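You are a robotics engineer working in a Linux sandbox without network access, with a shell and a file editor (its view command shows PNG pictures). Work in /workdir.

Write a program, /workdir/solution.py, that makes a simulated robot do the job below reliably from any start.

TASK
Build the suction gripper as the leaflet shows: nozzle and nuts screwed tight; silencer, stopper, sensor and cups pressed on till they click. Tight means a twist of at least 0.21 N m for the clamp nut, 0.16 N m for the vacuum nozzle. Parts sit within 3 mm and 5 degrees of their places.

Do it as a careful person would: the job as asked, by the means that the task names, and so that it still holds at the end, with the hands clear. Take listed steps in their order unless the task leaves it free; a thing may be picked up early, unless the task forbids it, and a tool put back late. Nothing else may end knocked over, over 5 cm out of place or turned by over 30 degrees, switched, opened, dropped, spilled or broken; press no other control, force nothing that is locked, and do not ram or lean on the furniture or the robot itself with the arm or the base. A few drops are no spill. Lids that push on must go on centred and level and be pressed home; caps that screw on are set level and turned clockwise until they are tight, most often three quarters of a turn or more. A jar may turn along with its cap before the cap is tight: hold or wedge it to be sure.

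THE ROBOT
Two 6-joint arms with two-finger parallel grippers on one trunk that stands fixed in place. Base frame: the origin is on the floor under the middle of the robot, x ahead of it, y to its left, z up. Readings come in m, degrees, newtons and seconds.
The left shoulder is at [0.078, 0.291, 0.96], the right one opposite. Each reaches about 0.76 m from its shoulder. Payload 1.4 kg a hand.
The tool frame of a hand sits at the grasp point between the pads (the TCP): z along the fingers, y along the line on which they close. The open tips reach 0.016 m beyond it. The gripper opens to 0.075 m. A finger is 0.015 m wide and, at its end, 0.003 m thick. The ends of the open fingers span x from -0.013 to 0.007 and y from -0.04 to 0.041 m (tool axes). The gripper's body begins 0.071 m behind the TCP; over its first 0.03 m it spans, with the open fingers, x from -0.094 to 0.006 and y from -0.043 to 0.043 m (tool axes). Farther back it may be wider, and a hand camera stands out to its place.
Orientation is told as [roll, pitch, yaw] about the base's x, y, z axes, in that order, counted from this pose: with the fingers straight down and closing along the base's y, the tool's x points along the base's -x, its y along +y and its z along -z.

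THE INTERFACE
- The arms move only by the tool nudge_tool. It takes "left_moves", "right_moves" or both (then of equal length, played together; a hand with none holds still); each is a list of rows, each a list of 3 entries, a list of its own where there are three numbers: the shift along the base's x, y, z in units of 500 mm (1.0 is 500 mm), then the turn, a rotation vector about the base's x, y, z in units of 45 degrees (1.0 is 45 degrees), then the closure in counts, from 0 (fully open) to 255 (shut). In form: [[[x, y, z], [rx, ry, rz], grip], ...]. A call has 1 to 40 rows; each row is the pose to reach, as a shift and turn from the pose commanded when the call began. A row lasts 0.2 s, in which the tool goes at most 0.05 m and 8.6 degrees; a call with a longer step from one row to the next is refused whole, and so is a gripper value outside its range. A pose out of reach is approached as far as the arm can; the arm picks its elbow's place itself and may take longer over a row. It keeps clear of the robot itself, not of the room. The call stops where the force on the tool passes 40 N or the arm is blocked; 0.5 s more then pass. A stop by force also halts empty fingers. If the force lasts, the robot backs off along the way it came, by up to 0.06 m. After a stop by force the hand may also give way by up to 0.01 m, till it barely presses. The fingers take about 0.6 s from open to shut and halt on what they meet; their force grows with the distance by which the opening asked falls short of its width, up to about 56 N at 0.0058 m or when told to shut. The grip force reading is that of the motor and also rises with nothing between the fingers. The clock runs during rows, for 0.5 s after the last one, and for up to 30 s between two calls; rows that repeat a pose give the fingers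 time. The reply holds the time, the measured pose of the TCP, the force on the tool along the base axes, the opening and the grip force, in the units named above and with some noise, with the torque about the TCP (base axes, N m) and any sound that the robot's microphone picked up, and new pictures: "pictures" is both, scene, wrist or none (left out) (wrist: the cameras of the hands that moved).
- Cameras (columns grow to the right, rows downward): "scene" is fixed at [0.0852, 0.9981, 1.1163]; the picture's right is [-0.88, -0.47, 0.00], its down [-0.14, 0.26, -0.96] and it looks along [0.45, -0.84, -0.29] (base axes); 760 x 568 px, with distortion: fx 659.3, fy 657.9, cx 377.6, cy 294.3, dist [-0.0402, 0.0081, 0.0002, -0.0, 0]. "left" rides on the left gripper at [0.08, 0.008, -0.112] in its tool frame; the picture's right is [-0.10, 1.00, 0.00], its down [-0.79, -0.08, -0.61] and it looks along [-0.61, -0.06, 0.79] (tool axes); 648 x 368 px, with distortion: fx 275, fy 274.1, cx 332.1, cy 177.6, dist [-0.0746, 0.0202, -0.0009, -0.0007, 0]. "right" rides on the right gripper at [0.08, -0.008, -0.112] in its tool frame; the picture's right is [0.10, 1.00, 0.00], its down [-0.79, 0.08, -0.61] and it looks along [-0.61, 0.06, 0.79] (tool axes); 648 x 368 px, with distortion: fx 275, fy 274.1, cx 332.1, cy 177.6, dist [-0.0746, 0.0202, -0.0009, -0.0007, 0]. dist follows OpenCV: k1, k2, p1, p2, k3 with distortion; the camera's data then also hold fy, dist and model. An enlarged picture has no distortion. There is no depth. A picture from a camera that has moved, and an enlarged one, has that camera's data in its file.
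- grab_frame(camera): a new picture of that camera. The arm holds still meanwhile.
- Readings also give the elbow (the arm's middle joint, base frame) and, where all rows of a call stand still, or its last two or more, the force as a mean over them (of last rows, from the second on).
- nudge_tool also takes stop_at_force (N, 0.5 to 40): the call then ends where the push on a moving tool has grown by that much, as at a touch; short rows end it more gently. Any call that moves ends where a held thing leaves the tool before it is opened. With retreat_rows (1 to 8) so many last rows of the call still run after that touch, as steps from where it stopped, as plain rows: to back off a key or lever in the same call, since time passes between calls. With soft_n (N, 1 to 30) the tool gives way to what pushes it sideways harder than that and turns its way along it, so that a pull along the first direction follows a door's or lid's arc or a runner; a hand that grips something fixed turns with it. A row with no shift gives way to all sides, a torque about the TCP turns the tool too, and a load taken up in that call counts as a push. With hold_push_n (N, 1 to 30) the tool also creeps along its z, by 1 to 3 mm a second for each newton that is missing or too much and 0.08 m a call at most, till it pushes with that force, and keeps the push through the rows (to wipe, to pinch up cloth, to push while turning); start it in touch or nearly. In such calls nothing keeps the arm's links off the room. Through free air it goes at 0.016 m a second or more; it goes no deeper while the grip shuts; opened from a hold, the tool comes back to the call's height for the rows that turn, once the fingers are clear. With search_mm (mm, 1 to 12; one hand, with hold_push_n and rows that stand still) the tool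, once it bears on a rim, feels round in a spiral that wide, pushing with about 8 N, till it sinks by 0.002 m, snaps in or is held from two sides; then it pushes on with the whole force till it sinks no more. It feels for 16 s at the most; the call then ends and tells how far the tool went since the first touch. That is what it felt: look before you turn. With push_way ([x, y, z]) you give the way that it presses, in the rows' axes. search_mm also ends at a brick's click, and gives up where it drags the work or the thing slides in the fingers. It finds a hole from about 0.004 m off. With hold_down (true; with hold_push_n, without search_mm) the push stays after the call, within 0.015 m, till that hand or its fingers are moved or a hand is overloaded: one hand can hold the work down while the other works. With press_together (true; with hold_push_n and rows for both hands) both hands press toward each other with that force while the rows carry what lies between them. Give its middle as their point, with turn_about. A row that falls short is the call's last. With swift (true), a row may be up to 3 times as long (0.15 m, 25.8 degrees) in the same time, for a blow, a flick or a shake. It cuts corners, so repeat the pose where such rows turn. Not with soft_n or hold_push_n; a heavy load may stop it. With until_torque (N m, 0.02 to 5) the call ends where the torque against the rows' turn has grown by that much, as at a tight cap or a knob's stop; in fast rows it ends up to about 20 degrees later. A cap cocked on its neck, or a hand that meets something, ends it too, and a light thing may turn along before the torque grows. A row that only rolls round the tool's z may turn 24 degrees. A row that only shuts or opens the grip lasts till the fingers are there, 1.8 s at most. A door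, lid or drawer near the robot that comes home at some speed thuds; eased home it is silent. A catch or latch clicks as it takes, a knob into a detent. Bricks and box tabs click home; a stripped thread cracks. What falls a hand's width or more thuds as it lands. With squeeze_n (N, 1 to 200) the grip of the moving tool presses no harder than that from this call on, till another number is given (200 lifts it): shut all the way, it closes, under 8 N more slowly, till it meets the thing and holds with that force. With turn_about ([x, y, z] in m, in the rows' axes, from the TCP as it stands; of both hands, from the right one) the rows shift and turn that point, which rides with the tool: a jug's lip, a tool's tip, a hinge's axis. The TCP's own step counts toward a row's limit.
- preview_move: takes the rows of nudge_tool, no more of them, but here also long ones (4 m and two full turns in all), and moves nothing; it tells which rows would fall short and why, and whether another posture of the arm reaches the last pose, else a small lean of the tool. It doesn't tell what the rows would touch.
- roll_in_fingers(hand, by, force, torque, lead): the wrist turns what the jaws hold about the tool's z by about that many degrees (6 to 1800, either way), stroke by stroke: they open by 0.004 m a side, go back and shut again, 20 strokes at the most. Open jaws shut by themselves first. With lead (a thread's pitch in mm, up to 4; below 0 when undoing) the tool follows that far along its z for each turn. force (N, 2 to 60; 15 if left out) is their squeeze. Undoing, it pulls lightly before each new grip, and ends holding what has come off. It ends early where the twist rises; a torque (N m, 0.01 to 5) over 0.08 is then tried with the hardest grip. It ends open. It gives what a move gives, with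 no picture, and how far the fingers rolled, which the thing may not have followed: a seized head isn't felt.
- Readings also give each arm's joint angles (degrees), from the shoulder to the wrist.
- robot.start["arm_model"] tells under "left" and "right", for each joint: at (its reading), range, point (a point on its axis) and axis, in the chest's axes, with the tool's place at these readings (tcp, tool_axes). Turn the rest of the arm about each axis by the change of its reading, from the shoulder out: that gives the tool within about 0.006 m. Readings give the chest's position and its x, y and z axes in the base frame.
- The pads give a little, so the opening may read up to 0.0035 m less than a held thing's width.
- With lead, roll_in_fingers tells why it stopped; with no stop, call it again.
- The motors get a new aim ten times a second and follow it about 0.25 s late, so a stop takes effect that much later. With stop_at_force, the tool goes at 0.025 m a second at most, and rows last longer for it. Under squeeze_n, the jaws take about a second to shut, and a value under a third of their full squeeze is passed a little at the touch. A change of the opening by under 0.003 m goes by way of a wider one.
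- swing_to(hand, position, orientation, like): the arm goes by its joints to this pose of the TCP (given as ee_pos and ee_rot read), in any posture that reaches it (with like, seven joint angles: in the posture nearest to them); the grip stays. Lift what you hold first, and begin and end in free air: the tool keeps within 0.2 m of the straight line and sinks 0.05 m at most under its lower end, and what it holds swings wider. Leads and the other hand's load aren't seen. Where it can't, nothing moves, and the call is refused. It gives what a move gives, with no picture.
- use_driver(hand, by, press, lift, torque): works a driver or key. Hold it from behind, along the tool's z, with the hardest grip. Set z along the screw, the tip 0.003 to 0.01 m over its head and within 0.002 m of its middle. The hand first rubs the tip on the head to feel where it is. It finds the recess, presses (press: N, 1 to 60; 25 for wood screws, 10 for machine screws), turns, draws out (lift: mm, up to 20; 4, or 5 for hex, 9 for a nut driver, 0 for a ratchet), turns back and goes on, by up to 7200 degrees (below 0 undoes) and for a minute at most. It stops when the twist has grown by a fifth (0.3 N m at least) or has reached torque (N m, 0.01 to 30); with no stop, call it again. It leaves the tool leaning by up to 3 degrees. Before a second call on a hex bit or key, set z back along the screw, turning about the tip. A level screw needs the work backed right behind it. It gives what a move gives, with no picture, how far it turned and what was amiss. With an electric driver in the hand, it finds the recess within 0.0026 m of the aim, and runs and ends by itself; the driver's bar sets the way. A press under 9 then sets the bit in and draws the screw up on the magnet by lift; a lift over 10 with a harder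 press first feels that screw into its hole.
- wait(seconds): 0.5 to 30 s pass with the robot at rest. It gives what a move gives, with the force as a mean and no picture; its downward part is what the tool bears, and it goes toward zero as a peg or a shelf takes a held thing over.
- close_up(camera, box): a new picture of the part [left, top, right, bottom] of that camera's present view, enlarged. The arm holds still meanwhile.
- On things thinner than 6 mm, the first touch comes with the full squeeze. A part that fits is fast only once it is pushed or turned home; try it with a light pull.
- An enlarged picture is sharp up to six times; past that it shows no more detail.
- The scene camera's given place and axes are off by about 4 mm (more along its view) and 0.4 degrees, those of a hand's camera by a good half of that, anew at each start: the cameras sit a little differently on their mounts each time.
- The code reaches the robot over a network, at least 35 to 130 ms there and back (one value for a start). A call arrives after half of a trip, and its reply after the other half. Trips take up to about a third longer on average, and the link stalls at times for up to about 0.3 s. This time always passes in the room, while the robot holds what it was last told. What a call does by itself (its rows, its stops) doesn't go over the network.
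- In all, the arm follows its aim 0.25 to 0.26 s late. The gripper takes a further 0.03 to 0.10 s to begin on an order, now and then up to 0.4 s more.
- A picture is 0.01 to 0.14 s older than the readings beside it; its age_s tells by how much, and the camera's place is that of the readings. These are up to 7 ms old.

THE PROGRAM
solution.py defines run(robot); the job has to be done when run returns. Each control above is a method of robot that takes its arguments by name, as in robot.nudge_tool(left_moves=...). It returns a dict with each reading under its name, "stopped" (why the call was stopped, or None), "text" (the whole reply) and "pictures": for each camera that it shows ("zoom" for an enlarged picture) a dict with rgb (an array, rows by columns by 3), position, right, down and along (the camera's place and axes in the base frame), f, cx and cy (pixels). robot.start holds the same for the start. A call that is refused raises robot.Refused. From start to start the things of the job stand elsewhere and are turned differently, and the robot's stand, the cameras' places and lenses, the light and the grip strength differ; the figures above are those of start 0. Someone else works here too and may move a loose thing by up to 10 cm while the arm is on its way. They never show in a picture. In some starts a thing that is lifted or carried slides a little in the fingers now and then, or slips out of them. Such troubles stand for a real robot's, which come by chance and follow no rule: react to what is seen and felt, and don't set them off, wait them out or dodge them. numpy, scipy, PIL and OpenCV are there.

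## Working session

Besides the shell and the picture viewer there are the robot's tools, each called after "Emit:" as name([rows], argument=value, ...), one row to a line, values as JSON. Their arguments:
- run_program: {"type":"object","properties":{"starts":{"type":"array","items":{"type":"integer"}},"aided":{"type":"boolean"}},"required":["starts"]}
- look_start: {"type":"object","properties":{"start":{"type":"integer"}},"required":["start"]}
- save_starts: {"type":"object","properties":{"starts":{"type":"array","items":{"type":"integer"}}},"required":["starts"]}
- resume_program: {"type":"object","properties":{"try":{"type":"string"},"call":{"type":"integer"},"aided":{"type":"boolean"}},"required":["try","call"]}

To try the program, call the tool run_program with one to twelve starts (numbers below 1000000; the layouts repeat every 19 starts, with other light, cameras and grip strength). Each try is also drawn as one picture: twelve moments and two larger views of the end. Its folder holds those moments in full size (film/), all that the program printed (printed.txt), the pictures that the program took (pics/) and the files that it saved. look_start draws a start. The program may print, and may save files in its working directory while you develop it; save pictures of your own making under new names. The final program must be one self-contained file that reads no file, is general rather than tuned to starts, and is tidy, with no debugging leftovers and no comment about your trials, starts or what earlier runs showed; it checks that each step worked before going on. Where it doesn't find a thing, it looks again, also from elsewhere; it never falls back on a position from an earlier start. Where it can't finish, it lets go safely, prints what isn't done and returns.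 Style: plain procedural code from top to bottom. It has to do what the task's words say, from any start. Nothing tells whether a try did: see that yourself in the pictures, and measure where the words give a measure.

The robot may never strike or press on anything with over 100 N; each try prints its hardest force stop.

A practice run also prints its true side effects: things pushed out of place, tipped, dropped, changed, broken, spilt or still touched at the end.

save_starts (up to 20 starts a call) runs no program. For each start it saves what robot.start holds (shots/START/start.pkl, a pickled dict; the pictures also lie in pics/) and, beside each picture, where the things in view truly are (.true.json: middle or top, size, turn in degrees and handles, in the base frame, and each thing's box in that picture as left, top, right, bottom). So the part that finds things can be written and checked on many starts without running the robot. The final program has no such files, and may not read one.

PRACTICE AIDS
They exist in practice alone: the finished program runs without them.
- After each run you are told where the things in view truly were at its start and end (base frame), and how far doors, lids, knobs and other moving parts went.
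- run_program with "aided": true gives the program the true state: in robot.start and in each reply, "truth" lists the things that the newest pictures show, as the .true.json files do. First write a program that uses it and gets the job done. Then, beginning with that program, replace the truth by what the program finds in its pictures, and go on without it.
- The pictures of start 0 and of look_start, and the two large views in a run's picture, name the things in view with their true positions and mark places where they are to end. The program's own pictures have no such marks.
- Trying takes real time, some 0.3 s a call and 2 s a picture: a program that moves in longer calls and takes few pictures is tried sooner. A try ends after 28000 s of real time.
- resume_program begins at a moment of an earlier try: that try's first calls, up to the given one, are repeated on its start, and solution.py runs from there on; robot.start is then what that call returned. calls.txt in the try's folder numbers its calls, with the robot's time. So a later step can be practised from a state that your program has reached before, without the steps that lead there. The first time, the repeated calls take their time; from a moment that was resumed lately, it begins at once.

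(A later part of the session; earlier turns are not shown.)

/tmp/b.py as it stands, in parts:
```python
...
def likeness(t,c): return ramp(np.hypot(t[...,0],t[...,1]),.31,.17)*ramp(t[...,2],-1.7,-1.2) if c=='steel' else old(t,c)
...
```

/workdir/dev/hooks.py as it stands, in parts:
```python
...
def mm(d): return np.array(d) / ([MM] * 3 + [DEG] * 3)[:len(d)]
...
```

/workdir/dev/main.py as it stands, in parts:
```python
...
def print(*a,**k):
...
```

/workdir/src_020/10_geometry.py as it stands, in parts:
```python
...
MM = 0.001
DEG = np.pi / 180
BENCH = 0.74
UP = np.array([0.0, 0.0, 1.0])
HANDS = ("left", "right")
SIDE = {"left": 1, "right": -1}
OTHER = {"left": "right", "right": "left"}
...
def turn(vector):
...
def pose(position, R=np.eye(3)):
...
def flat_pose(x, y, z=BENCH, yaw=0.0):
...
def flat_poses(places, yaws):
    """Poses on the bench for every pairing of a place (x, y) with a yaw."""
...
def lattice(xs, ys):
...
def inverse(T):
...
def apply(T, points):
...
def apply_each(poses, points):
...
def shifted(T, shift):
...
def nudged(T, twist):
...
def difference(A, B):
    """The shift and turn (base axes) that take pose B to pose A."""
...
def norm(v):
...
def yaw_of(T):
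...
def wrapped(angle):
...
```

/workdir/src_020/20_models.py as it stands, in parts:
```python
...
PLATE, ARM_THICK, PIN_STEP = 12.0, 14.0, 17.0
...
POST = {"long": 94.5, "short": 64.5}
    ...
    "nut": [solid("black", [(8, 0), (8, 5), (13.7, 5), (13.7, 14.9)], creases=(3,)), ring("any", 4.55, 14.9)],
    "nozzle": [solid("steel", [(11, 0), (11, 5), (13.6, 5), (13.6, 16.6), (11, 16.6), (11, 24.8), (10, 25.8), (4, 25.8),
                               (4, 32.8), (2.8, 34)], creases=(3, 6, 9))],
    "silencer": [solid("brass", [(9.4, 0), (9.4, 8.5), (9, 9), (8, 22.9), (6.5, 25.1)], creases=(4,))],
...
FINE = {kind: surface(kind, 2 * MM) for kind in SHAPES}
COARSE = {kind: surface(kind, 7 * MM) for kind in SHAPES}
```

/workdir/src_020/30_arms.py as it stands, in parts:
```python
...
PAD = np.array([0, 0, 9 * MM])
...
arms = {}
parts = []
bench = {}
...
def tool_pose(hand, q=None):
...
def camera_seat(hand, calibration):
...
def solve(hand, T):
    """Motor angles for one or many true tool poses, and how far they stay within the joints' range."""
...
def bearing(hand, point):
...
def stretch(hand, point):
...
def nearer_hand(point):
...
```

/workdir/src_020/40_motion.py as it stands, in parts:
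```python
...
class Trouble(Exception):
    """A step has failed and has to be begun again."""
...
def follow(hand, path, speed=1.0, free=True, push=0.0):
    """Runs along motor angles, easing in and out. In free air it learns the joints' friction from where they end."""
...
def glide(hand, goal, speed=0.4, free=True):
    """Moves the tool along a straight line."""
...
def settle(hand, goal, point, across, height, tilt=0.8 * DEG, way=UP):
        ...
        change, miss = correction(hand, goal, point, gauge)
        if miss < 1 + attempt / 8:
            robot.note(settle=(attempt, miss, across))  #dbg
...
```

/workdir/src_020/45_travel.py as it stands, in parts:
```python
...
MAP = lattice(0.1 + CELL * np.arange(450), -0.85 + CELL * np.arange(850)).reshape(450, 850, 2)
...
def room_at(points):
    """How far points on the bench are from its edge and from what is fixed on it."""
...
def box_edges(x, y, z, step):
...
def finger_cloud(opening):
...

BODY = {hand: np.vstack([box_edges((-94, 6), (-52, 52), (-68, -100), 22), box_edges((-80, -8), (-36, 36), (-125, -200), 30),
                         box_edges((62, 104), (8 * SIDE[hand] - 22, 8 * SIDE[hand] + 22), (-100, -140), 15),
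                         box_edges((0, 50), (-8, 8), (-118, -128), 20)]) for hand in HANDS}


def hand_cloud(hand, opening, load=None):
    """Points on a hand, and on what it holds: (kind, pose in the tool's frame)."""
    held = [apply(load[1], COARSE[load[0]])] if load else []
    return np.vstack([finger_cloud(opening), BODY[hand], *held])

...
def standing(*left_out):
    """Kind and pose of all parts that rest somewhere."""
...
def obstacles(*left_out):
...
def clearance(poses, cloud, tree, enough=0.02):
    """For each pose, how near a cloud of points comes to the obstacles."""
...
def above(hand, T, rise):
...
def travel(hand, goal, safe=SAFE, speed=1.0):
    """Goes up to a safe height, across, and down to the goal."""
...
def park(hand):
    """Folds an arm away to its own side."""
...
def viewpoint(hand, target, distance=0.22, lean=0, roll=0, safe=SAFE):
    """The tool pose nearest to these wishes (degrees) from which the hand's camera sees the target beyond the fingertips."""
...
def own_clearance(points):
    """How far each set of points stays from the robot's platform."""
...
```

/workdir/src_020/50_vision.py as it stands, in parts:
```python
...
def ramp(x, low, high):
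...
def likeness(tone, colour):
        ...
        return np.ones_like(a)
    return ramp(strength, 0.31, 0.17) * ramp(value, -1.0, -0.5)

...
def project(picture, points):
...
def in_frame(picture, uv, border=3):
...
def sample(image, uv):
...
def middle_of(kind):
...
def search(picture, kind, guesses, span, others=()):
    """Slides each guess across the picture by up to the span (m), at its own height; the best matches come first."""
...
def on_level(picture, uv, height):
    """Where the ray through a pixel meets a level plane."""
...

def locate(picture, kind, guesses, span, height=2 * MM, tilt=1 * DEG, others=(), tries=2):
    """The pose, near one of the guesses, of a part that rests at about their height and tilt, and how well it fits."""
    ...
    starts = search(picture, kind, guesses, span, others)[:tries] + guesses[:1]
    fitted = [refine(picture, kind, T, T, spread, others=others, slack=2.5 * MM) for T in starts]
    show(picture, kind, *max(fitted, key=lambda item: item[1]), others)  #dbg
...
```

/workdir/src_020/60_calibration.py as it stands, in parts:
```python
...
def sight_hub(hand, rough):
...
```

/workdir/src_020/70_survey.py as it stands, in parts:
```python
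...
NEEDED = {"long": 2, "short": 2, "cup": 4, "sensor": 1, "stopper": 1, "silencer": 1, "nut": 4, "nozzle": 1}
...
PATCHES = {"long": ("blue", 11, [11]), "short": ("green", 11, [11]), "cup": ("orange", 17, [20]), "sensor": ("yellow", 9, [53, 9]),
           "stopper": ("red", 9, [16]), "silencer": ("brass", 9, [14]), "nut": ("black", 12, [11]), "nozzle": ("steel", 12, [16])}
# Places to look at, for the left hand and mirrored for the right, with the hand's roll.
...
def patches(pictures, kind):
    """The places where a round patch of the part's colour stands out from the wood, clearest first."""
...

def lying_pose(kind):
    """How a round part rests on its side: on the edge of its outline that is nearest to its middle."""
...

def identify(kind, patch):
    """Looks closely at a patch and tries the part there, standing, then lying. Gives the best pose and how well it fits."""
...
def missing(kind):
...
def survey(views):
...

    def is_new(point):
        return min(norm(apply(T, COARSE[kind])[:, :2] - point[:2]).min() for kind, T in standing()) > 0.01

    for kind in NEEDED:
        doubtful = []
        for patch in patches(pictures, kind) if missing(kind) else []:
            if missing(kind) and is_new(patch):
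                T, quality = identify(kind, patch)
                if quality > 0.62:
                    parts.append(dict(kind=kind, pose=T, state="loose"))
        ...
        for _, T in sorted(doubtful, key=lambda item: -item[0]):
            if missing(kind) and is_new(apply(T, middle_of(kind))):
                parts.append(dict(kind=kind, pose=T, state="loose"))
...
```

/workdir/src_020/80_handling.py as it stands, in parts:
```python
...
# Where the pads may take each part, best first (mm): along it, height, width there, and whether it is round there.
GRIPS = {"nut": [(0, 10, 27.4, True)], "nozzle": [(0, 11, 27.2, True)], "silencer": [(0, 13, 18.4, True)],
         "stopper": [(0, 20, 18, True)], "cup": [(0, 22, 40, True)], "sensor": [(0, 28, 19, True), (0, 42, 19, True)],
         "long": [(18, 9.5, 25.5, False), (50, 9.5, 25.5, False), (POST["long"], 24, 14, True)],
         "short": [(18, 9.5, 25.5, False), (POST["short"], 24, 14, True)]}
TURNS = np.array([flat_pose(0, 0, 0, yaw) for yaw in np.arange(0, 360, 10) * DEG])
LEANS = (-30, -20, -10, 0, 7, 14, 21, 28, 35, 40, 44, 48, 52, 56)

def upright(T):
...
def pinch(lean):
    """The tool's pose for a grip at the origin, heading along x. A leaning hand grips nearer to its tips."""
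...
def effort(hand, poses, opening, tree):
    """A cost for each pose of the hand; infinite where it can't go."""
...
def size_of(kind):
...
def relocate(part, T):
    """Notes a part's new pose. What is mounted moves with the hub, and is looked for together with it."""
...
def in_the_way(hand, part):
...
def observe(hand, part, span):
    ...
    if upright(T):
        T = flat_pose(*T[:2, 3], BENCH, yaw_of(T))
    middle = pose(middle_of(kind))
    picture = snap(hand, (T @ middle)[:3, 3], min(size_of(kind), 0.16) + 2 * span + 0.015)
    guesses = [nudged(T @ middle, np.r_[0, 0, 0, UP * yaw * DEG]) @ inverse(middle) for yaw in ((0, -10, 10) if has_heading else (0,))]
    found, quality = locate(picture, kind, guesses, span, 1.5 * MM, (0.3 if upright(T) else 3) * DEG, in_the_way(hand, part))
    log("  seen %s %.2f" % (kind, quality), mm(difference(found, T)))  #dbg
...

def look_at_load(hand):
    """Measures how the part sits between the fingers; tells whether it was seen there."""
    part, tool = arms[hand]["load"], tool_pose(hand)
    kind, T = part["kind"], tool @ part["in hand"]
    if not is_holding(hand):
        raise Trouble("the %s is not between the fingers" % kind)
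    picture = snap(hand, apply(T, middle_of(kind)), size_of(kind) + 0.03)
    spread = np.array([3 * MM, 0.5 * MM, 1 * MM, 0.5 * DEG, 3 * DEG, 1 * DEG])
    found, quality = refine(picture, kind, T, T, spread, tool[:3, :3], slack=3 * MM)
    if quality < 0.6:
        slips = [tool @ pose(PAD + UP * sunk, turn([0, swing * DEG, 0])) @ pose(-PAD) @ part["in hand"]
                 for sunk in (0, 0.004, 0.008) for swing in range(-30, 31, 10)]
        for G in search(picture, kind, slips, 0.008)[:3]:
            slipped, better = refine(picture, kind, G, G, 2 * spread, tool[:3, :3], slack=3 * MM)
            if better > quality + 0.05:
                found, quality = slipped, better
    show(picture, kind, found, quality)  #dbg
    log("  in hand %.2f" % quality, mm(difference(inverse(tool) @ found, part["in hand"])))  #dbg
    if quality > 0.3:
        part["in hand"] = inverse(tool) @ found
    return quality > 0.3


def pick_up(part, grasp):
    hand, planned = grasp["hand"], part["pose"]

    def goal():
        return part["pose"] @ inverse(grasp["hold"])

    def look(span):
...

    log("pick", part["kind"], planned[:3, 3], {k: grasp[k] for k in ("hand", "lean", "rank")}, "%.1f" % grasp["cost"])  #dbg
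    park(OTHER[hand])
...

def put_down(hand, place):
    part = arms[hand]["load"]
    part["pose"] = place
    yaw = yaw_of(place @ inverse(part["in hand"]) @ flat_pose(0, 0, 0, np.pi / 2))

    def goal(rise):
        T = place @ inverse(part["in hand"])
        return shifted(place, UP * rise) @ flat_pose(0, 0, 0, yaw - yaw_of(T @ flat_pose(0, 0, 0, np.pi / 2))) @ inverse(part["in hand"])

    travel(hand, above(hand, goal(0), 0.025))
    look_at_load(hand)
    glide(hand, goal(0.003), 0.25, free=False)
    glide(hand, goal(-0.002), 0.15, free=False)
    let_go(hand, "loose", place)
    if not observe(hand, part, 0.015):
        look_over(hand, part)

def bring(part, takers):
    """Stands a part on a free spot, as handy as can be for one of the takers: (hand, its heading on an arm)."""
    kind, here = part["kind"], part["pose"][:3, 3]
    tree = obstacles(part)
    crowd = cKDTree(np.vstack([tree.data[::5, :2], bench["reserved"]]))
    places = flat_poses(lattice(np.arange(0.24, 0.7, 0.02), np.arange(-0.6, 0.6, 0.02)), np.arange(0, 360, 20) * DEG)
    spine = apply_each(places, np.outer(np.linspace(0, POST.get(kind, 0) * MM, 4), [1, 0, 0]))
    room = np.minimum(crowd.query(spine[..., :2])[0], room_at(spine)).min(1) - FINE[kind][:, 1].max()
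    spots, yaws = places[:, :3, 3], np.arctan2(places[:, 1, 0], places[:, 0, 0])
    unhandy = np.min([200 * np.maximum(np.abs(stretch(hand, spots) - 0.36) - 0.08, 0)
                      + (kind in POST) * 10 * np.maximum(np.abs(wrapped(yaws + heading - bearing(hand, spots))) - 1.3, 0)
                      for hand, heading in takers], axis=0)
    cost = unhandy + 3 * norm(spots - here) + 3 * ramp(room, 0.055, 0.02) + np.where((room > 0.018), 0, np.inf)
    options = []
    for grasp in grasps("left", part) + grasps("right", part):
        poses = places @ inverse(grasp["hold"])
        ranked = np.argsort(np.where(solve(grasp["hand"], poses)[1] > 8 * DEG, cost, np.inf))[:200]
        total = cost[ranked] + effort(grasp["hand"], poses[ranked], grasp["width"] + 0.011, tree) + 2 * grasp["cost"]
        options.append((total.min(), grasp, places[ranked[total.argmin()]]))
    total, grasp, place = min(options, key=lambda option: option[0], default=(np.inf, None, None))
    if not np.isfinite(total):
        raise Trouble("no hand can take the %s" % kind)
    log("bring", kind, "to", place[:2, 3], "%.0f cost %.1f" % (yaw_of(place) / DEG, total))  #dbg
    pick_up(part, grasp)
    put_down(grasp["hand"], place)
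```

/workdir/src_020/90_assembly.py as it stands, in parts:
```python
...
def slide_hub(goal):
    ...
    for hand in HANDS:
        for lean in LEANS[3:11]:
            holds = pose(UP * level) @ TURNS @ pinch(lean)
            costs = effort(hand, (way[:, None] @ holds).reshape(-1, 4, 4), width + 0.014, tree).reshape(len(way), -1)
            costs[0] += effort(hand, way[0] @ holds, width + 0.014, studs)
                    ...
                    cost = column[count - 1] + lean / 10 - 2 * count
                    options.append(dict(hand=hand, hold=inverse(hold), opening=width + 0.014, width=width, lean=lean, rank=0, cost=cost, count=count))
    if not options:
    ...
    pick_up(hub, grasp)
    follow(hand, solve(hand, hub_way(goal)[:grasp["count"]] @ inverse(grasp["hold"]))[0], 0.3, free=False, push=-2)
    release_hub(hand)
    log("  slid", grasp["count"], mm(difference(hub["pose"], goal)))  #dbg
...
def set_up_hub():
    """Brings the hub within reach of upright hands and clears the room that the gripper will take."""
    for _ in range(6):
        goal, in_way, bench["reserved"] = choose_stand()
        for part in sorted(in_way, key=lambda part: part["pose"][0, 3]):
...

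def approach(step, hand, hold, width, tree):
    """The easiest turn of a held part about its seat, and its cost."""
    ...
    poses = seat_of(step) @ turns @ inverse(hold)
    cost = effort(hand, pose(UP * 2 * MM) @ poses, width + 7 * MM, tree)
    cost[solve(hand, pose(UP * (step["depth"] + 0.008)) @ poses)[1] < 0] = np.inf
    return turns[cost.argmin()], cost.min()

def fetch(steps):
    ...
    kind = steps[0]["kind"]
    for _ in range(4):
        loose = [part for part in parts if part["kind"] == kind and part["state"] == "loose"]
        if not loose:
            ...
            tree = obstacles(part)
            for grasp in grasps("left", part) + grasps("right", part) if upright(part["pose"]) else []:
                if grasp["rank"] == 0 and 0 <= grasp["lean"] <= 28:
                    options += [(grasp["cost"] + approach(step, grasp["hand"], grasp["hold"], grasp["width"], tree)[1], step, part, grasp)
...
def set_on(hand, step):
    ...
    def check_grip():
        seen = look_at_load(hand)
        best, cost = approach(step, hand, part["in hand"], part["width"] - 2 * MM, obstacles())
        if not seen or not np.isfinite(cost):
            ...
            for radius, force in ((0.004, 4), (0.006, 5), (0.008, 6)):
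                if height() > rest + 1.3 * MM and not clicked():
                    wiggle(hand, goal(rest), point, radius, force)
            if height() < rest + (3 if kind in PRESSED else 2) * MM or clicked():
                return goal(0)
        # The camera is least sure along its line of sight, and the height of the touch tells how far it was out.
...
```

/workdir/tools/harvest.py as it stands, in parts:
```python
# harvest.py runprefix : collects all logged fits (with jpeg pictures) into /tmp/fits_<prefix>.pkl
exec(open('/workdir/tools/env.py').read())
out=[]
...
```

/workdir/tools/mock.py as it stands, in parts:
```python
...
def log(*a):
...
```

```bash
cd /workdir; cat tools/ed.py | head -20
cat > /tmp/e.py <<'EOF'
import sys; sys.path.insert(0,'/workdir/tools')
from ed import sub,func
# ---- models
sub('20','''(13.6, 16.6), (11, 16.6), (11, 24.8), (10, 25.8), (4, 25.8),
                               (4, 32.8), (2.8, 34)], creases=(3, 6, 9))]''','''(13.6, 16.8), (10.9, 16.8), (10.9, 24.6), (9.8, 25.8), (4, 25.8),
                               (4, 32.8), (3, 33.8)], creases=(3, 5, 6, 9))]''')
# ---- travel
sub('45','''box_edges((62, 104), (8 * SIDE[hand] - 22, 8 * SIDE[hand] + 22), (-100, -140), 15),
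                         box_edges((0, 50), (-8, 8), (-118, -128), 20)])''','''apply(camera_seat(hand, np.zeros(16)), box_edges((-12, 12), (-12, 12), (-21, 0), 13)),
                         box_edges((0, 60), (-8, 8), (-116, -126), 20)])''')
# ---- motion
sub('40','if miss < 1 + attempt / 8:','if miss < 1 + attempt / 8 + (attempt > 14) * MM / across:')
# ---- vision
sub('50','return ramp(strength, 0.31, 0.17) * ramp(value, -1.0, -0.5)','return ramp(strength, 0.31, 0.17) * ramp(value + 0.7 * (colour == "steel"), -1.0, -0.5)')
sub('50','def locate(picture','''def right_way_round(picture, kind, T):
    """An arm's two ends have the same outline, so its brass post has to tell them apart."""
    def brass(T):
        uv = project(picture, apply(T, np.array([[[POST[kind], y, z] for y in (-3, 0, 3) for z in range(18, 31, 3)]]) * MM))
        return (likeness(sample(picture["tone"], uv), "brass") * in_frame(picture, uv)).mean()

    turned = T @ flat_pose(POST[kind] * MM, 0, 0, np.pi)
    return turned if brass(turned) > brass(T) + 0.3 else T


def locate(picture''')
sub('50','''    fitted = [refine(''','''    starts = [right_way_round(picture, kind, T) if kind in POST else T for T in starts]
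    fitted = [refine(''')
# ---- survey
sub('70','"nozzle": ("steel", 12','"nozzle": ("white", 12')
func('70','lying_pose','''def resting(kind, R):
    """The pose of a part that is turned that way and rests on the origin's level."""
    return pose(-UP * (FINE[kind] @ R[2]).min(), R)


def ways_to_rest(kind):
    """Standing, on its side or on its head, each with the turns on the bench that look different."""
    if kind in POST:
        tilts = [([0, 0, 0], TURNS), ([90, 0, 0], TURNS), ([-90, 0, 0], TURNS)]
    else:
        tilts = [([0, 0, 0], TURNS[:1]), ([0, 180, 0], TURNS[:1]), ([0, 66 if kind == "cup" else 90, 0], TURNS)]
    return [turns @ resting(kind, turn(np.array(tilt) * DEG)) for tilt, turns in tilts]
''')
func('70','identify','''def is_near(point, things, distance):
    return any(norm(apply(T, COARSE[kind])[:, :2] - point[:2]).min() < distance for kind, T in things)


def identify(kind, patch):
    """Looks closely at a patch and tries the part there in each way that it can rest. Gives the best pose and how well it fits."""
    hand = nearer_hand(patch)
    park(OTHER[hand])
    travel(hand, viewpoint(hand, patch, 0.27 if kind in POST else 0.22))
    mark = np.array([POST.get(kind, 0) / 2, 0, PATCHES[kind][2][0]]) * MM
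    picture = snap(hand, patch, size_of(kind) * 1.5 + 0.035)
    best = (None, 0.0, -1.0)
    for floor in (BENCH, BENCH + PLATE * MM)[:1 + is_near(patch, standing()[:1], 0.012)]:
        for k, rests in enumerate(ways_to_rest(kind)):
            place = on_level(picture, project(picture, patch), floor + apply(rests[0], mark)[2])
            guesses = [shifted(rest, place - apply(rest, mark)) for rest in rests]
            T, quality = locate(picture, kind, guesses, 0.02 + mark[0], 2 * MM, (0.5, 3, 8)[k] * DEG, standing(), tries=4)
            best = max(best, (T, quality, quality - 0.05 * (k > 0) - 0.03 * (floor > BENCH)), key=lambda item: item[2])
    log("  try", kind, patch, "%.2f" % best[1], "" if upright(best[0]) else "tilt %.0f" % (np.arccos(best[0][2, 2]) / DEG))  #dbg
    return best[:2]
''')
sub('70','''    def is_new(point):
        return min(norm(apply(T, COARSE[kind])[:, :2] - point[:2]).min() for kind, T in standing()) > 0.01

    for kind in NEEDED:
        doubtful = []
        for patch in patches(pictures, kind) if missing(kind) else []:
            if missing(kind) and is_new(patch):
                T, quality = identify(kind, patch)
                if quality > 0.62:''','''    for kind in filter(missing, NEEDED):
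        doubtful = []
        for patch in sorted(patches(pictures, kind), key=lambda patch: is_near(patch, standing(), 0.01)):
            if missing(kind) and not is_near(patch, standing(parts[0]), 0.007):
                T, quality = identify(kind, patch)
                if quality > 0.62:''')
sub('70','if missing(kind) and is_new(apply(T, middle_of(kind))):','if missing(kind) and not is_near(apply(T, middle_of(kind)), standing(), 0.01):')
# ---- handling
s=open('/workdir/src/80_handling.py').read()
a=s.index('GRIPS = {'); b=s.index('TURNS = ')
s=s[:a]+'''GRIPS = {"nut": [(0, 10, 27.4, True), (0, 13, 27.4, True)],
         "nozzle": [(0, 11, 27.2, True), (0, 22, 27.2, True), (0, 31, 8, True)],
         "silencer": [(0, 13, 18.4, True), (0, 21, 18.4, True)],
         "stopper": [(0, 20, 18, True)],
         "cup": [(0, 22, 40, True)],
         "sensor": [(0, 28, 19, True), (0, 42, 19, True)],
         "long": [(18, 9.5, 25.5, False), (50, 9.5, 25.5, False), (POST["long"], 24, 14, True)],
         "short": [(18, 9.5, 25.5, False), (36, 9.5, 25.5, False), (POST["short"], 24, 14, True)]}
'''+s[b:]
open('/workdir/src/80_handling.py','w').write(s)
sub('80','LEANS = (-30, -20, -10, 0, 7, 14, 21, 28, 35, 40, 44, 48, 52, 56)','''EASY_LEANS = (0, 7, 14, 21, 28)
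LEANS = (-42, -40, -36, -30, -20, -10, *EASY_LEANS, 35, 40, *range(44, 69, 2))''')
func('80','effort','''def effort(hand, poses, opening, tree, lenient=False):
    """A cost for each pose of the hand; infinite where it can't go."""
    shape, poses = poses.shape[:-2], poses.reshape(-1, 4, 4)
    q, room = solve(hand, poses)
    cost = np.full(len(poses), np.inf)
    ok = np.flatnonzero(room > -3 * DEG * lenient)
    fingers = finger_cloud(opening)
    body, tips = apply_each(poses[ok], BODY[hand]), apply_each(poses[ok], fingers)
    ok = ok[(body[..., 2].min(1) > BENCH + 3 * MM) & (tips[..., 2].min(1) > BENCH + MM) & (own_clearance(body) > 0)]
    gaps = [clearance(pose(UP * rise) @ poses[ok], fingers, tree) for rise in (0, 0.012, 0.025)]
    gap = np.min(gaps + [clearance(poses[ok], BODY[hand], tree, 0.03) - 0.008], axis=0) + 1.5 * MM * lenient
    cost[ok] = np.where(gap > 2 * MM, 0.012 / np.maximum(gap, MM), np.inf) + norm(q[ok, 4:]) ** 2 / 2 + 2 * ramp(room[ok], 10 * DEG, 0)
    return cost.reshape(shape)
''')
func('80','grasps','''def grip_frames(kind, T, makeshift=False):
    """For each grip on a part: the frames in which the hand may pinch it, the width between the pads, and a handicap.
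    Makeshift grips, askew or from end to end, serve only to shift the part as it lies."""
    on_end = abs(T[2, 2]) > np.cos(25 * DEG)
    axis = T[:3, 0 if on_end else 2]
    floor, length = apply(T, FINE[kind])[:, 2].min(), FINE[kind][:, 2].max()

    def at(along, height):
        x, y, z = apply(T, [along, 0, height])
        return flat_pose(x, y, max(z, floor + 9.5 * MM), np.arctan2(axis[1], axis[0]))

    for rank, (along, height, width, is_round) in enumerate(GRIPS[kind]):
        frames = at(along * MM, height * MM) @ (TURNS if is_round and on_end else TURNS[::18])
        for skew in (0, 16, -16, 32, -32) if makeshift and kind not in POST else (0,):
            if on_end or is_round:
                yield frames @ pose([0, 0, 0], turn([skew * DEG, 0, 0] if on_end else UP * skew * DEG)), (width + abs(skew) / 4) * MM, rank + abs(skew) / 8
    if makeshift and not on_end and kind not in POST:
        yield at(0, length / 2) @ TURNS[9::18], min(length + 0.012 * (kind == "cup"), 0.06), 2


def grasps(part, leans=LEANS, makeshift=False):
    """The ways in which either hand can take a part, easiest first."""
    T, tree, found = part["pose"], obstacles(part), []
    pinches = np.array([pinch(lean) for lean in leans])
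    for frames, width, rank in grip_frames(part["kind"], T, makeshift):
        openings = np.minimum(width + np.array([18, 7]) * MM, 0.075)
        for hand in HANDS:
            for group in [frames] if len(frames) > 2 else frames[:, None]:
                poses = group @ pinches[:, None]
                costs = np.stack([effort(hand, poses, opening, tree) + extra for opening, extra in zip(openings, (0, 1.5))], 1)
                for lean, row, cost in zip(leans, poses, costs):
                    k, best = np.unravel_index(cost.argmin(), cost.shape)
                    found.append(dict(hand=hand, hold=inverse(row[best]) @ T, opening=openings[k], width=width, rank=rank,
                                      lean=lean,  #dbg
                                      cost=cost.min() + rank + abs(lean) / 10))
    return sorted((grasp for grasp in found if np.isfinite(grasp["cost"])), key=lambda grasp: grasp["cost"])
''')
sub('80','T = flat_pose(*T[:2, 3], BENCH, yaw_of(T))\n    middle','T = flat_pose(*T[:2, 3], BENCH + PLATE * MM * (T[2, 3] > BENCH + 8 * MM), yaw_of(T))\n    middle')
sub('80','''    guesses = [nudged(T @ middle, np.r_[0, 0, 0, UP * yaw * DEG]) @ inverse(middle) for yaw in ((0, -10, 10) if has_heading else (0,))]
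''','''    yaws = [yaw for yaw in sorted(range(-48, 49, 8), key=abs) if abs(yaw) <= 1600 * span * has_heading]
    guesses = [nudged(T @ middle, np.r_[0, 0, 0, UP * yaw * DEG]) @ inverse(middle) for yaw in yaws]
''')
func('80','look_at_load','''def look_at_load(hand):
    """Measures how the part sits between the fingers, where it may have slipped; tells whether it was seen there."""
    part, tool = arms[hand]["load"], tool_pose(hand)
    kind, T = part["kind"], tool @ part["in hand"]
    if not is_holding(hand):
        raise Trouble("the %s is not between the fingers" % kind)
    picture = snap(hand, apply(T, middle_of(kind)), size_of(kind) + 0.03)
    spread = np.array([3 * MM, 0.5 * MM, 1 * MM, 0.5 * DEG, 3 * DEG, 1 * DEG])
    others = [thing for thing in standing(parts[0]) if norm((thing[1] - T)[:3, 3]) < 0.1]

    def slipped(aside, sunk, swing):
        return tool @ pose(PAD + np.array([aside, 0, sunk]) * MM, turn([0, swing * DEG, 0])) @ pose(-PAD) @ part["in hand"]

    def fit(start, prior):
        found, quality = refine(picture, kind, start, prior, spread, tool[:3, :3], others, slack=2.5 * MM)
        change = difference(found, T)
        return quality - 6 * norm(change[:3]) - 0.2 * norm(change[3:]), found

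    fits = [fit(slipped(aside, 0, 0), T) for aside in (0, -2, 2, -4, 4)]
    if max(score for score, _ in fits) < 0.75:
        slips = [slipped(0, sunk, swing) for sunk in (0, 3, 6, 9) for swing in range(-32, 33, 8)]
        fits += [fit(G, G) for G in search(picture, kind, slips, 0.008, others)[:14]]
    score, found = max(fits, key=lambda item: item[0])
    show(picture, kind, found, score, others)  #dbg
    log("  in hand %.2f" % score, mm(difference(inverse(tool) @ found, part["in hand"])))  #dbg
    if score > 0.33:
        part["in hand"] = inverse(tool) @ found
    return score > 0.33
''')
func('80','put_down','''def put_down(hand, place):
    part = arms[hand]["load"]
    part["pose"] = place

    def goal(rise):
        return shifted(place, UP * rise) @ inverse(part["in hand"])

    travel(hand, above(hand, goal(0), 0.025))
    look_at_load(hand)
    glide(hand, goal(0.003), 0.25, free=False)
    glide(hand, goal(-0.002), 0.15, free=False)
    let_go(hand, "loose", place)
    if not observe(hand, part, 0.015):
        look_over(hand, part)
''')
func('80','bring','''def bring(part, takers):
    """Stands a part on a free spot, as handy as can be for one of the takers: (hand, its heading on an arm).
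    Where that can't be done with one grip, lays the part where it can be turned upright next."""
    kind, T = part["kind"], part["pose"]
    tree = obstacles(part)
    crowd = cKDTree(np.vstack([tree.data[::5, :2], bench["reserved"]]))
    places = flat_poses(lattice(np.arange(0.24, 0.7, 0.02), np.arange(-0.6, 0.6, 0.02)), np.arange(0, 360, 20) * DEG)
    spine = apply_each(places, np.outer(np.linspace(0, POST.get(kind, 0) * MM, 4), [1, 0, 0]))
    room = np.minimum(crowd.query(spine[..., :2])[0], room_at(spine)).min(1) - FINE[kind][:, 1].max()
    places, room = places[room > 0.018], room[room > 0.018]
    spots, yaws = places[:, :3, 3], np.arctan2(places[:, 1, 0], places[:, 0, 0])
    unhandy = np.min([200 * np.maximum(np.abs(stretch(hand, spots) - 0.36) - 0.08, 0)
                      + (kind in POST) * 10 * np.maximum(np.abs(wrapped(yaws + heading - bearing(hand, spots))) - 1.3, 0)
                      for hand, heading in takers], axis=0)
    cost = unhandy + 3 * norm(spots - T[:3, 3]) + 3 * ramp(room, 0.055, 0.02)

    def option(grasp, R):
        rest = resting(kind, R)
        rest = shifted(rest, (middle_of(kind) - apply(rest, middle_of(kind))) * [1, 1, 0])
        poses = places @ rest @ inverse(grasp["hold"])
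        ranked = np.argsort(np.where(solve(grasp["hand"], poses)[1] > 8 * DEG, cost, np.inf))[:200 if upright(rest) else 700]
        total = cost[ranked] + effort(grasp["hand"], poses[ranked], grasp["width"] + 0.011, tree) + 2 * grasp["cost"]
        if not upright(rest) and np.isfinite(total.min()):
            frames, width, _ = next(grip_frames(kind, rest))
            holds = np.array([frame @ pinch(lean) for frame in frames[::len(frames) // 2] for lean in (-40, 50)])
            holds = holds[holds[:, :3, 2] @ rest[:3, 2] < (1 if rest[2, 2] < -0.5 else -0.5)]
            onward = np.min([effort(hand, places[ranked, None] @ holds, width + 0.018, tree) for hand in HANDS], axis=(0, 2))
            total += 2 * np.minimum(onward, 20) + 10 * ramp(room[ranked], 0.07, 0.03)
        return total.min(), grasp, places[ranked[total.argmin()]] @ rest

    def stages():
        """Grasps, each with how the part is to be turned: upright, from its head onto its side, or as it is."""
        plain = grasps(part)
        yield [(grasp, np.eye(3)) for grasp in plain if grasp["hold"][2, 2] < -0.3][:40]
        yield [(grasp, turn(grasp["hold"][1, :3] * way * np.pi / 2)) for grasp in plain for way in (-1, 1)
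               if T[2, 2] < -0.9 and grasp["hold"][2, 2] < 0.85]
        yield [(grasp, turn(-UP * yaw_of(T)) @ T[:3, :3]) for grasp in grasps(part, makeshift=True)[:16:2]]

    for stage in stages():
        total, grasp, place = min((option(*move) for move in stage), key=lambda item: item[0], default=(np.inf, None, None))
        if np.isfinite(total):
            log("bring", kind, "to", place[:2, 3], "yaw %.0f tilt %.0f cost %.1f" % (yaw_of(place) / DEG, np.arccos(place[2, 2] * 0.99999) / DEG, total))  #dbg
            pick_up(part, grasp)
            return put_down(grasp["hand"], place)
    raise Trouble("no hand can take the %s" % kind)
''')
# ---- assembly
sub('90','for lean in LEANS[3:11]:','for lean in range(0, 50, 7):')
sub('90','costs = effort(hand, (way[:, None] @ holds).reshape(-1, 4, 4), width + 0.014, tree).reshape(len(way), -1)','costs = effort(hand, way[:, None] @ holds, width + 0.014, tree)')
sub('90','''options.append(dict(hand=hand, hold=inverse(hold), opening=width + 0.014, width=width, lean=lean, rank=0, cost=cost, count=count))''',
'''options.append(dict(hand=hand, hold=inverse(hold), opening=width + 0.014, width=width, cost=cost, count=count))''')
sub('80','{k: grasp[k] for k in','{k: grasp.get(k) for k in')
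sub('90','''    follow(hand, solve(hand, hub_way(goal)[:grasp["count"]] @ inverse(grasp["hold"]))[0], 0.3, free=False, push=-2)
''','''    path = solve(hand, hub_way(goal)[:grasp["count"]] @ inverse(grasp["hold"]))[0]
    follow(hand, path, 0.3, free=False, push=-2)
    follow(hand, [2 * path[-1] - arms[hand]["joints"]], 0.2, free=False, push=-2)
''')
sub('90','''def approach(step, hand, hold, width, tree):''','''def approach(step, hand, hold, width, tree, lenient=False):''')
sub('90','''    cost = effort(hand, pose(UP * 2 * MM) @ poses, width + 7 * MM, tree)
    cost[solve(hand, pose(UP * (step["depth"] + 0.008)) @ poses)[1] < 0] = np.inf
''','''    room = solve(hand, pose(UP * (step["depth"] + 0.008)) @ poses)[1] + 4 * DEG * lenient
    cost = effort(hand, pose(UP * 2 * MM) @ poses, width + 7 * MM, tree, lenient) + np.where(room > DEG, 4 * ramp(room, 14 * DEG, 0), np.inf)
''')
sub('90','''    for _ in range(4):
        loose''','''    for _ in range(6):
        loose''')
sub('90','''grasps("left", part) + grasps("right", part) if upright(part["pose"]) else []:
                if grasp["rank"] == 0 and 0 <= grasp["lean"] <= 28:''','''grasps(part, EASY_LEANS) if upright(part["pose"]) else []:
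                if grasp["rank"] == 0:''')
func('90','aim_at','''def sight_hub(hand, step, spread):
    """The hub's pose by a close look round a seat, and how well it fits."""
    hub = parts[0]
    picture = snap(hand, seat_of(step)[:3, 3], 0.11)
    found, quality = refine(picture, "assembly", hub["pose"], hub["pose"], spread, others=in_the_way(hand, hub), slack=3.5 * MM)
    show(picture, "assembly", found, quality, in_the_way(hand, hub))  #dbg
    log("  aim %.2f" % quality, mm(difference(found @ inverse(hub["pose"]) @ seat_of(step), seat_of(step))))  #dbg
    return found, quality


def aim_at(hand, step):
    """Sets right what little a seat's place may be off."""
    found, quality = sight_hub(hand, step, [1.5 * MM, 1.5 * MM, 0.15 * MM, 0.1 * DEG, 0.1 * DEG, 0.4 * DEG])
    if quality > 0.3:
        level = flat_pose(0, 0, 0, yaw_of(found))
        relocate(parts[0], shifted(level, ((found - level) @ inverse(parts[0]["pose"]) @ seat_of(step))[:3, 3]))


def is_on_thread(hand, step):
    """The arm bends more than its motors read, so the camera has to tell a nut that is down on the thread from one on the stud's end."""
    found, quality = sight_hub(hand, step, [2 * MM, 2 * MM, 4 * MM, 0.5 * DEG, 0.5 * DEG, 0.5 * DEG])
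    seen = look_at_load(hand) and quality > 0.3
    T = inverse(found @ step["seat"]) @ tool_pose(hand) @ arms[hand]["load"]["in hand"]
    log("  thread", T[:3, 3] / MM, "%.1f" % (np.arccos(T[2, 2]) / DEG))  #dbg
    return seen and norm(T[:2, 3]) < 2 * MM and T[2, 3] < THREAD[step["kind"]] + 2.2 * MM
''')
sub('90','''part["width"] - 2 * MM, obstacles())''','''part["width"] - 2 * MM, obstacles(), lenient=True)''')
sub('90','''if height() > rest + 1.3 * MM and not clicked():''','''if height() > max(rest, 2.3 * MM) and not clicked():''')
sub('90','''            if height() < rest + (3 if kind in PRESSED else 2) * MM or clicked():
                return goal(0)''','''            is_down = height() < rest + (3 if kind in PRESSED else 2) * MM or clicked()
            if is_down and (kind not in THREAD or is_on_thread(hand, step)):
                return goal(0)''')
EOF
python3 /tmp/e.py && sed -i 's/^def press(\*a).*/&\ndef search(p,k,G,*a): return G\ndef is_on_thread(*a): return True/' tools/mock.py && (python3 tools/mock.py 020_start26 10 > /tmp/o1 2>&1 & python3 tools/mock.py 020_start30 12 > /tmp/o2 2>&1; wait; python3 tools/mock.py 020_start35 11 > /tmp/o3 2>&1; for i in 1 2 3; do head -9 /tmp/o$i | cut -c1-130; tail -1 /tmp/o$i; done)
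```

```text
def sub(f,a,b,n=1):
    f='/workdir/src/'+[x for x in __import__('os').listdir('/workdir/src') if x.startswith(str(f))][0]
    s=open(f).read(); assert a in s,(f,a); open(f,'w').write(s.replace(a,b) if n==0 else s.replace(a,b,n))
def func(f,name,new):
    """replace a top-level function"""
    import re
    f='/workdir/src/'+[x for x in __import__('os').listdir('/workdir/src') if x.startswith(str(f))][0]
    s=open(f).read(); i=s.index('\ndef %s('%name)+1; m=re.search(r'\n\n\n\S',s[i:]); j=i+m.start()+1 if m else len(s)
    open(f,'w').write(s[:i]+new.strip('\n')+'\n'+s[j:] if new else s[:i-2]+s[j:])
  0 stand [0.44 0.18] 90 cost 0.0 []
  2 bring silencer to [0.4  0.02] yaw 40 tilt 0 cost 18.1
  2 pick silencer [ 0.71 -0.05  0.74] {'hand': 'right', 'lean': 52, 'rank': 0.0} 7.2
  4 pick silencer [0.4  0.02 0.74] {'hand': 'left', 'lean': 0, 'rank': 0.0} 0.6
  4 pick stopper [ 0.55 -0.38  0.74] {'hand': 'right', 'lean': 28, 'rank': 0.0} 3.4
 11 bring sensor to [0.4  0.02] yaw 20 tilt 0 cost 10.6
 11 pick sensor [ 0.62 -0.08  0.74] {'hand': 'right', 'lean': 28, 'rank': 0.0} 3.6
 12 pick sensor [0.4  0.02 0.74] {'hand': 'left', 'lean': 0, 'rank': 0.0} 0.6
 13 pick cup [ 0.39 -0.32  0.74] {'hand': 'right', 'lean': 0, 'rank': 0.0} 0.6
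[]
  0 stand [0.4 0.1] -88 cost 0.4 []
  6 bring sensor to [ 0.35 -0.3 ] yaw 120 tilt 91 cost 4.5
  6 pick sensor [ 0.45 -0.11  0.75] {'hand': 'right', 'lean': 0, 'rank': 0.0} 0.6
  8 bring sensor to [ 0.44 -0.3 ] yaw 0 tilt 0 cost 9.7
  8 pick sensor [ 0.35 -0.3   0.75] {'hand': 'right', 'lean': -36, 'rank': 0.0} 4.4
  8 pick sensor [ 0.44 -0.3   0.74] {'hand': 'right', 'lean': 7, 'rank': 0.0} 1.3
 10 pick cup [ 0.52 -0.19  0.74] {'hand': 'right', 'lean': 0, 'rank': 0.0} 0.6
 11 pick cup [ 0.52 -0.35  0.74] {'hand': 'right', 'lean': 14, 'rank': 0.0} 2.0
 12 pick cup [ 0.54 -0.05  0.74] {'hand': 'left', 'lean': 28, 'rank': 0.0} 3.5
[]
  0 stand [0.4 0.1] -98 cost 0.0 []
Beginning again: no hand can take the stopper
  1 TROUBLE no hand can take the stopper
  1 stand [0.4 0.1] -98 cost 0.0 []
Beginning again: no hand can take the stopper
  2 TROUBLE no hand can take the stopper
  2 stand [0.4 0.1] -98 cost 0.0 []
Beginning again: no hand can take the stopper
  3 TROUBLE no hand can take the stopper
['stopper', 'sensor', 'cup', 'cup', 'cup', 'cup']
```

```bash
cd /workdir; cat > tools/why.py <<'EOF'
# why.py run state kind [PRE] : why no grasp
exec(open('/workdir/tools/env.py').read())
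L=load_log(sys.argv[1]); setup(L); load_state(*sys.argv[1:3])
exec(os.environ.get('PRE',''))
for part in [p for p in parts if p['kind']==sys.argv[3] and p['state']=='loose']:
    tree=obstacles(part); print(part['pose'][:3,3],part['pose'][:3,2]); P=np.array([pinch(l) for l in LEANS])
    for frames,width,rank in grip_frames(part['kind'],part['pose'],True):
        for hand in HANDS:
            poses=(frames@P[:,None]).reshape(-1,4,4); lean=np.repeat(LEANS,len(frames)); room=solve(hand,poses)[1]; f=finger_cloud(width+.007)
            body=apply_each(poses,BODY[hand])[...,2].min(1)-BENCH; tips=apply_each(poses,f)[...,2].min(1)-BENCH
            g=np.min([clearance(pose(UP*r)@poses,f,tree) for r in(0,.012,.025)],0); b=clearance(poses,BODY[hand],tree,.03)
            m=np.array([room/DEG,body/MM-3,tips/MM-1,g/MM-2,b/MM-10]); k=m.min(0).argmax()
            if m.min(0).max()>-9: print(hand,'rank',rank,'lean',lean[k],'room body tips gap bodygap',m[:,k].round(1))
EOF
python3 tools/why.py 020_start35 11 stopper
```

```text
[ 0.73 -0.35  0.75] [ 0.38 -0.93  0.01]
right rank 4.0 lean 56 room body tips gap bodygap [15.4 -6.  -0.8 18.  -6.8]
right rank 2 lean 56 room body tips gap bodygap [22.  -6.  -0.8 15.7 -5.3]
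```

```bash
cd /workdir; cat > /tmp/a.py <<'EOF'
exec(open('/workdir/tools/env.py').read())
L=load_log('020_start35'); setup(L); load_state('020_start35','11')
pics=[pic_at(L,i) for i,l in enumerate(L) if l[2].get('overview') and l[1]['camera']=='right']
box=np.s_[225:285,215:375]; ims=[]
for h in (0,6,8,10,12,14,16,20):
    V=[]
    for p in pics:
        uv=project(p,np.dstack([MAP[box],np.full(MAP[box].shape[:2],BENCH+h*MM)])); ok=in_frame(p,uv)&(sample(p['mask'],uv)==0)
        g=sample(p['tone'],uv)[...,2]; g=g-cv2.GaussianBlur(g,(0,0),3); V.append(np.where(ok,g,np.nan))
        if h==10 and ok.mean()>.7: ims.append(Image.fromarray(cv2.resize(sample(p['rgb'],uv)[::-1,::-1],None,fx=2.6,fy=2.6)))
    print(h,np.nanmean(np.nanstd(V,0)).round(4),end='; ')
mont(ims[:6],'/tmp/m.png',3)
EOF
python3 /tmp/a.py 2>/dev/null
```

```text
0 0.0299; 6 0.0364; 8 0.0398; 10 0.0429; 12 0.0456; 14 0.0479; 16 0.0496; 20 0.0523; 
```

View /tmp/m.png

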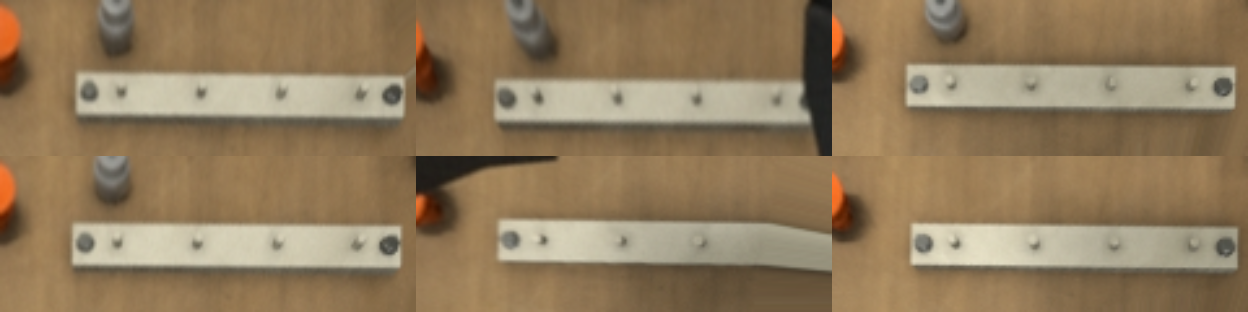

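```bash
cd /workdir; cat > /tmp/e.py <<'EOF'
import sys; sys.path.insert(0,'/workdir/tools')
from ed import sub,func
s=open('/workdir/src/45_travel.py').read()
a=s.index('BODY = {'); b=s.index('\n\n\ndef hand_cloud')
s=s[:a]+'''BODY = np.vstack([box_edges((-94, 6), (-52, 52), (-68, -100), 22), box_edges((-80, -8), (-36, 36), (-125, -200), 30),
                  box_edges((0, 60), (-8, 8), (-116, -126), 20)])
CAMERA = {hand: apply(camera_seat(hand, np.zeros(16)), box_edges((-12.5, 12.5), (-12.5, 12.5), (-21.5, 1), 9)) for hand in HANDS}'''+s[b:]
s=s.replace('BODY[hand], *held','BODY, CAMERA[hand], *held')
open('/workdir/src/45_travel.py','w').write(s)
sub('80','BODY[hand]','BODY',0)
sub('80','''    fingers = finger_cloud(opening)
    body, tips''','''    fingers = np.vstack([finger_cloud(opening), CAMERA[hand]])
    body, tips''')
sub('80','''    for rank, (along, height, width, is_round) in enumerate(GRIPS[kind]):
        frames = at(along * MM, height * MM) @ (TURNS if is_round and on_end else TURNS[::18])
        for skew in (0, 16, -16, 32, -32) if makeshift and kind not in POST else (0,):
            if on_end or is_round:
                yield frames @ pose([0, 0, 0], turn([skew * DEG, 0, 0] if on_end else UP * skew * DEG)), (width + abs(skew) / 4) * MM, rank + abs(skew) / 8
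    if makeshift and not on_end and kind not in POST:
        yield at(0, length / 2) @ TURNS[9::18], min(length + 0.012 * (kind == "cup"), 0.06), 2
''','''    grips = [(at(along * MM, height * MM) @ (TURNS if is_round and on_end else TURNS[::18]), width * MM, rank)
             for rank, (along, height, width, is_round) in enumerate(GRIPS[kind]) if on_end or is_round]
    if not makeshift or kind in POST:
        return grips
    if not on_end:
        grips.append((at(0, length / 2) @ TURNS[9::18], length + 0.012 * (kind == "cup"), 2))
    return [(frames @ pose([0, 0, 0], turn(np.eye(3)[0 if on_end else 2] * skew * DEG)), width + abs(skew) / 4 * MM, rank + abs(skew) / 8)
            for frames, width, rank in grips for skew in (0, 16, -16, 32, -32)]
''')
EOF
python3 /tmp/e.py; sed -i 's/BODY\[hand\]/BODY/g; s/f=finger_cloud(width+.007)/f=np.vstack([finger_cloud(width+.007),CAMERA[hand]])/' tools/why.py; python3 tools/mock.py 020_start35 11 2>&1 | head -7; ls runs/017_start13/*.pkl; python3 - <<'EOF'
import sys; sys.path.insert(0,'/workdir/tools')
from truth import truth
for t in truth(13): print(t['name'],t.get('centre') or t.get('top'),t.get('size')) if (t.get('centre') or [0,1])[1]<-.05 else 0
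EOF
```

```text
  0 stand [0.4 0.1] -98 cost 0.0 []
Beginning again: no hand can take the stopper
  1 TROUBLE no hand can take the stopper
  1 stand [0.4 0.1] -98 cost 0.0 []
Beginning again: no hand can take the stopper
  2 TROUBLE no hand can take the stopper
  2 stand [0.4 0.1] -98 cost 0.0 []
runs/017_start13/log.pkl
runs/017_start13/state_survey.pkl
suction cup [0.417, -0.131, 0.753] [0.04, 0.04, 0.026]
suction cup [0.428, -0.428, 0.753] [0.04, 0.04, 0.026]
suction cup [0.476, -0.347, 0.755] [0.04, 0.04, 0.026]
clamp nut [0.545, -0.234, 0.747] [0.028, 0.028, 0.015]
suction cup [0.383, -0.262, 0.753] [0.04, 0.04, 0.026]
vacuum nozzle [0.803, -0.344, 0.757] [0.028, 0.028, 0.034]
silencer [0.564, -0.372, 0.752] [0.019, 0.019, 0.025]
sheet sensor [0.572, -0.172, 0.769] [0.019, 0.019, 0.058]
```

```bash
cd /workdir; python3 tools/why.py 020_start35 11 stopper; cat > /tmp/a.py <<'EOF'
exec(open('/workdir/tools/env.py').read())
L=load_log('020_start35'); setup(L); load_state('020_start35','11')
print(arms['right']['calibration'][:9]/DEG)
part=[p for p in parts if p['kind']=='stopper'][0]; tree=obstacles(part)
f=bench['fixtures']; m=(abs(f[:,1]+.3)<.03)&(f[:,0]>.5)&(f[:,0]<.7); print(f[m].min(0),f[m].max(0))
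fr,w,r=grip_frames('stopper',part['pose'],True)[7]
for l in range(40,58,2):
    P=fr@pinch(l); q,room=solve('right',P); k=room.argmax(); c=apply(P[k],CAMERA['right'])
    print(l,q[k]/DEG,room[k]/DEG,c[c[:,2].argmin()]/MM,clearance(P[k:k+1],CAMERA['right'],tree)/MM)
EOF
python3 /tmp/a.py
```

```text
[ 0.73 -0.35  0.75] [ 0.38 -0.93  0.01]
right rank 4.0 lean 52 room body tips gap bodygap [-0.3 36.6 -0.8 -0.6 13.9]
right rank 2.0 lean 50 room body tips gap bodygap [ 2.5 41.3 -0.8  1.1 18.4]
right rank 4.0 lean 46 room body tips gap bodygap [ 4.9 50.7 -0.8  5.1 20. ]
right rank 6.0 lean 46 room body tips gap bodygap [ 8.6 50.7 -0.8  5.3 20. ]
[-0.94  0.3  -0.11  2.06  0.29  0.74 -0.04  0.   -0.28]
[ 0.59 -0.33  0.75] [ 0.62 -0.27  0.76]
40 [-5.75 88.51 13.83 35.81  8.01  9.27] -10.170305569534236 [ 593.99 -373.41  778.1 ] [20.]
42 [-5.88 88.98 13.83 33.35  8.44  9.07] -10.171635860542056 [ 592.99 -373.52  773.13] [17.17]
44 [-6.   89.5  13.83 30.84  8.86  8.86] -10.172914602782004 [ 592.16 -373.61  768.14] [12.14]
46 [-6.12 82.72 28.85 20.6   9.27  8.62] 4.852874567023844 [ 591.51 -373.68  763.11] [7.14]
48 [-6.25 78.89 37.95 13.34  9.68  8.37] 13.952345391120183 [ 591.03 -373.73  758.07] [2.3]
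50 [-6.37 76.47 44.27  7.45 10.09  8.1 ] 20.274452891588794 [ 590.73 -373.77  753.01] [1.52]
52 [-6.49 74.71 49.32  2.16 10.48  7.81] 25.318780048989282 [ 590.6  -373.78  747.95] [1.13]
54 [-6.61 73.39 53.56 -2.76 10.87  7.5 ] 29.56001003538439 [ 568.48 -377.57  742.26] [1.69]
56 [-6.73 72.4  57.22 -7.44 11.25  7.17] 33.220430900780514 [ 568.74 -377.54  736.42] [1.09]
```

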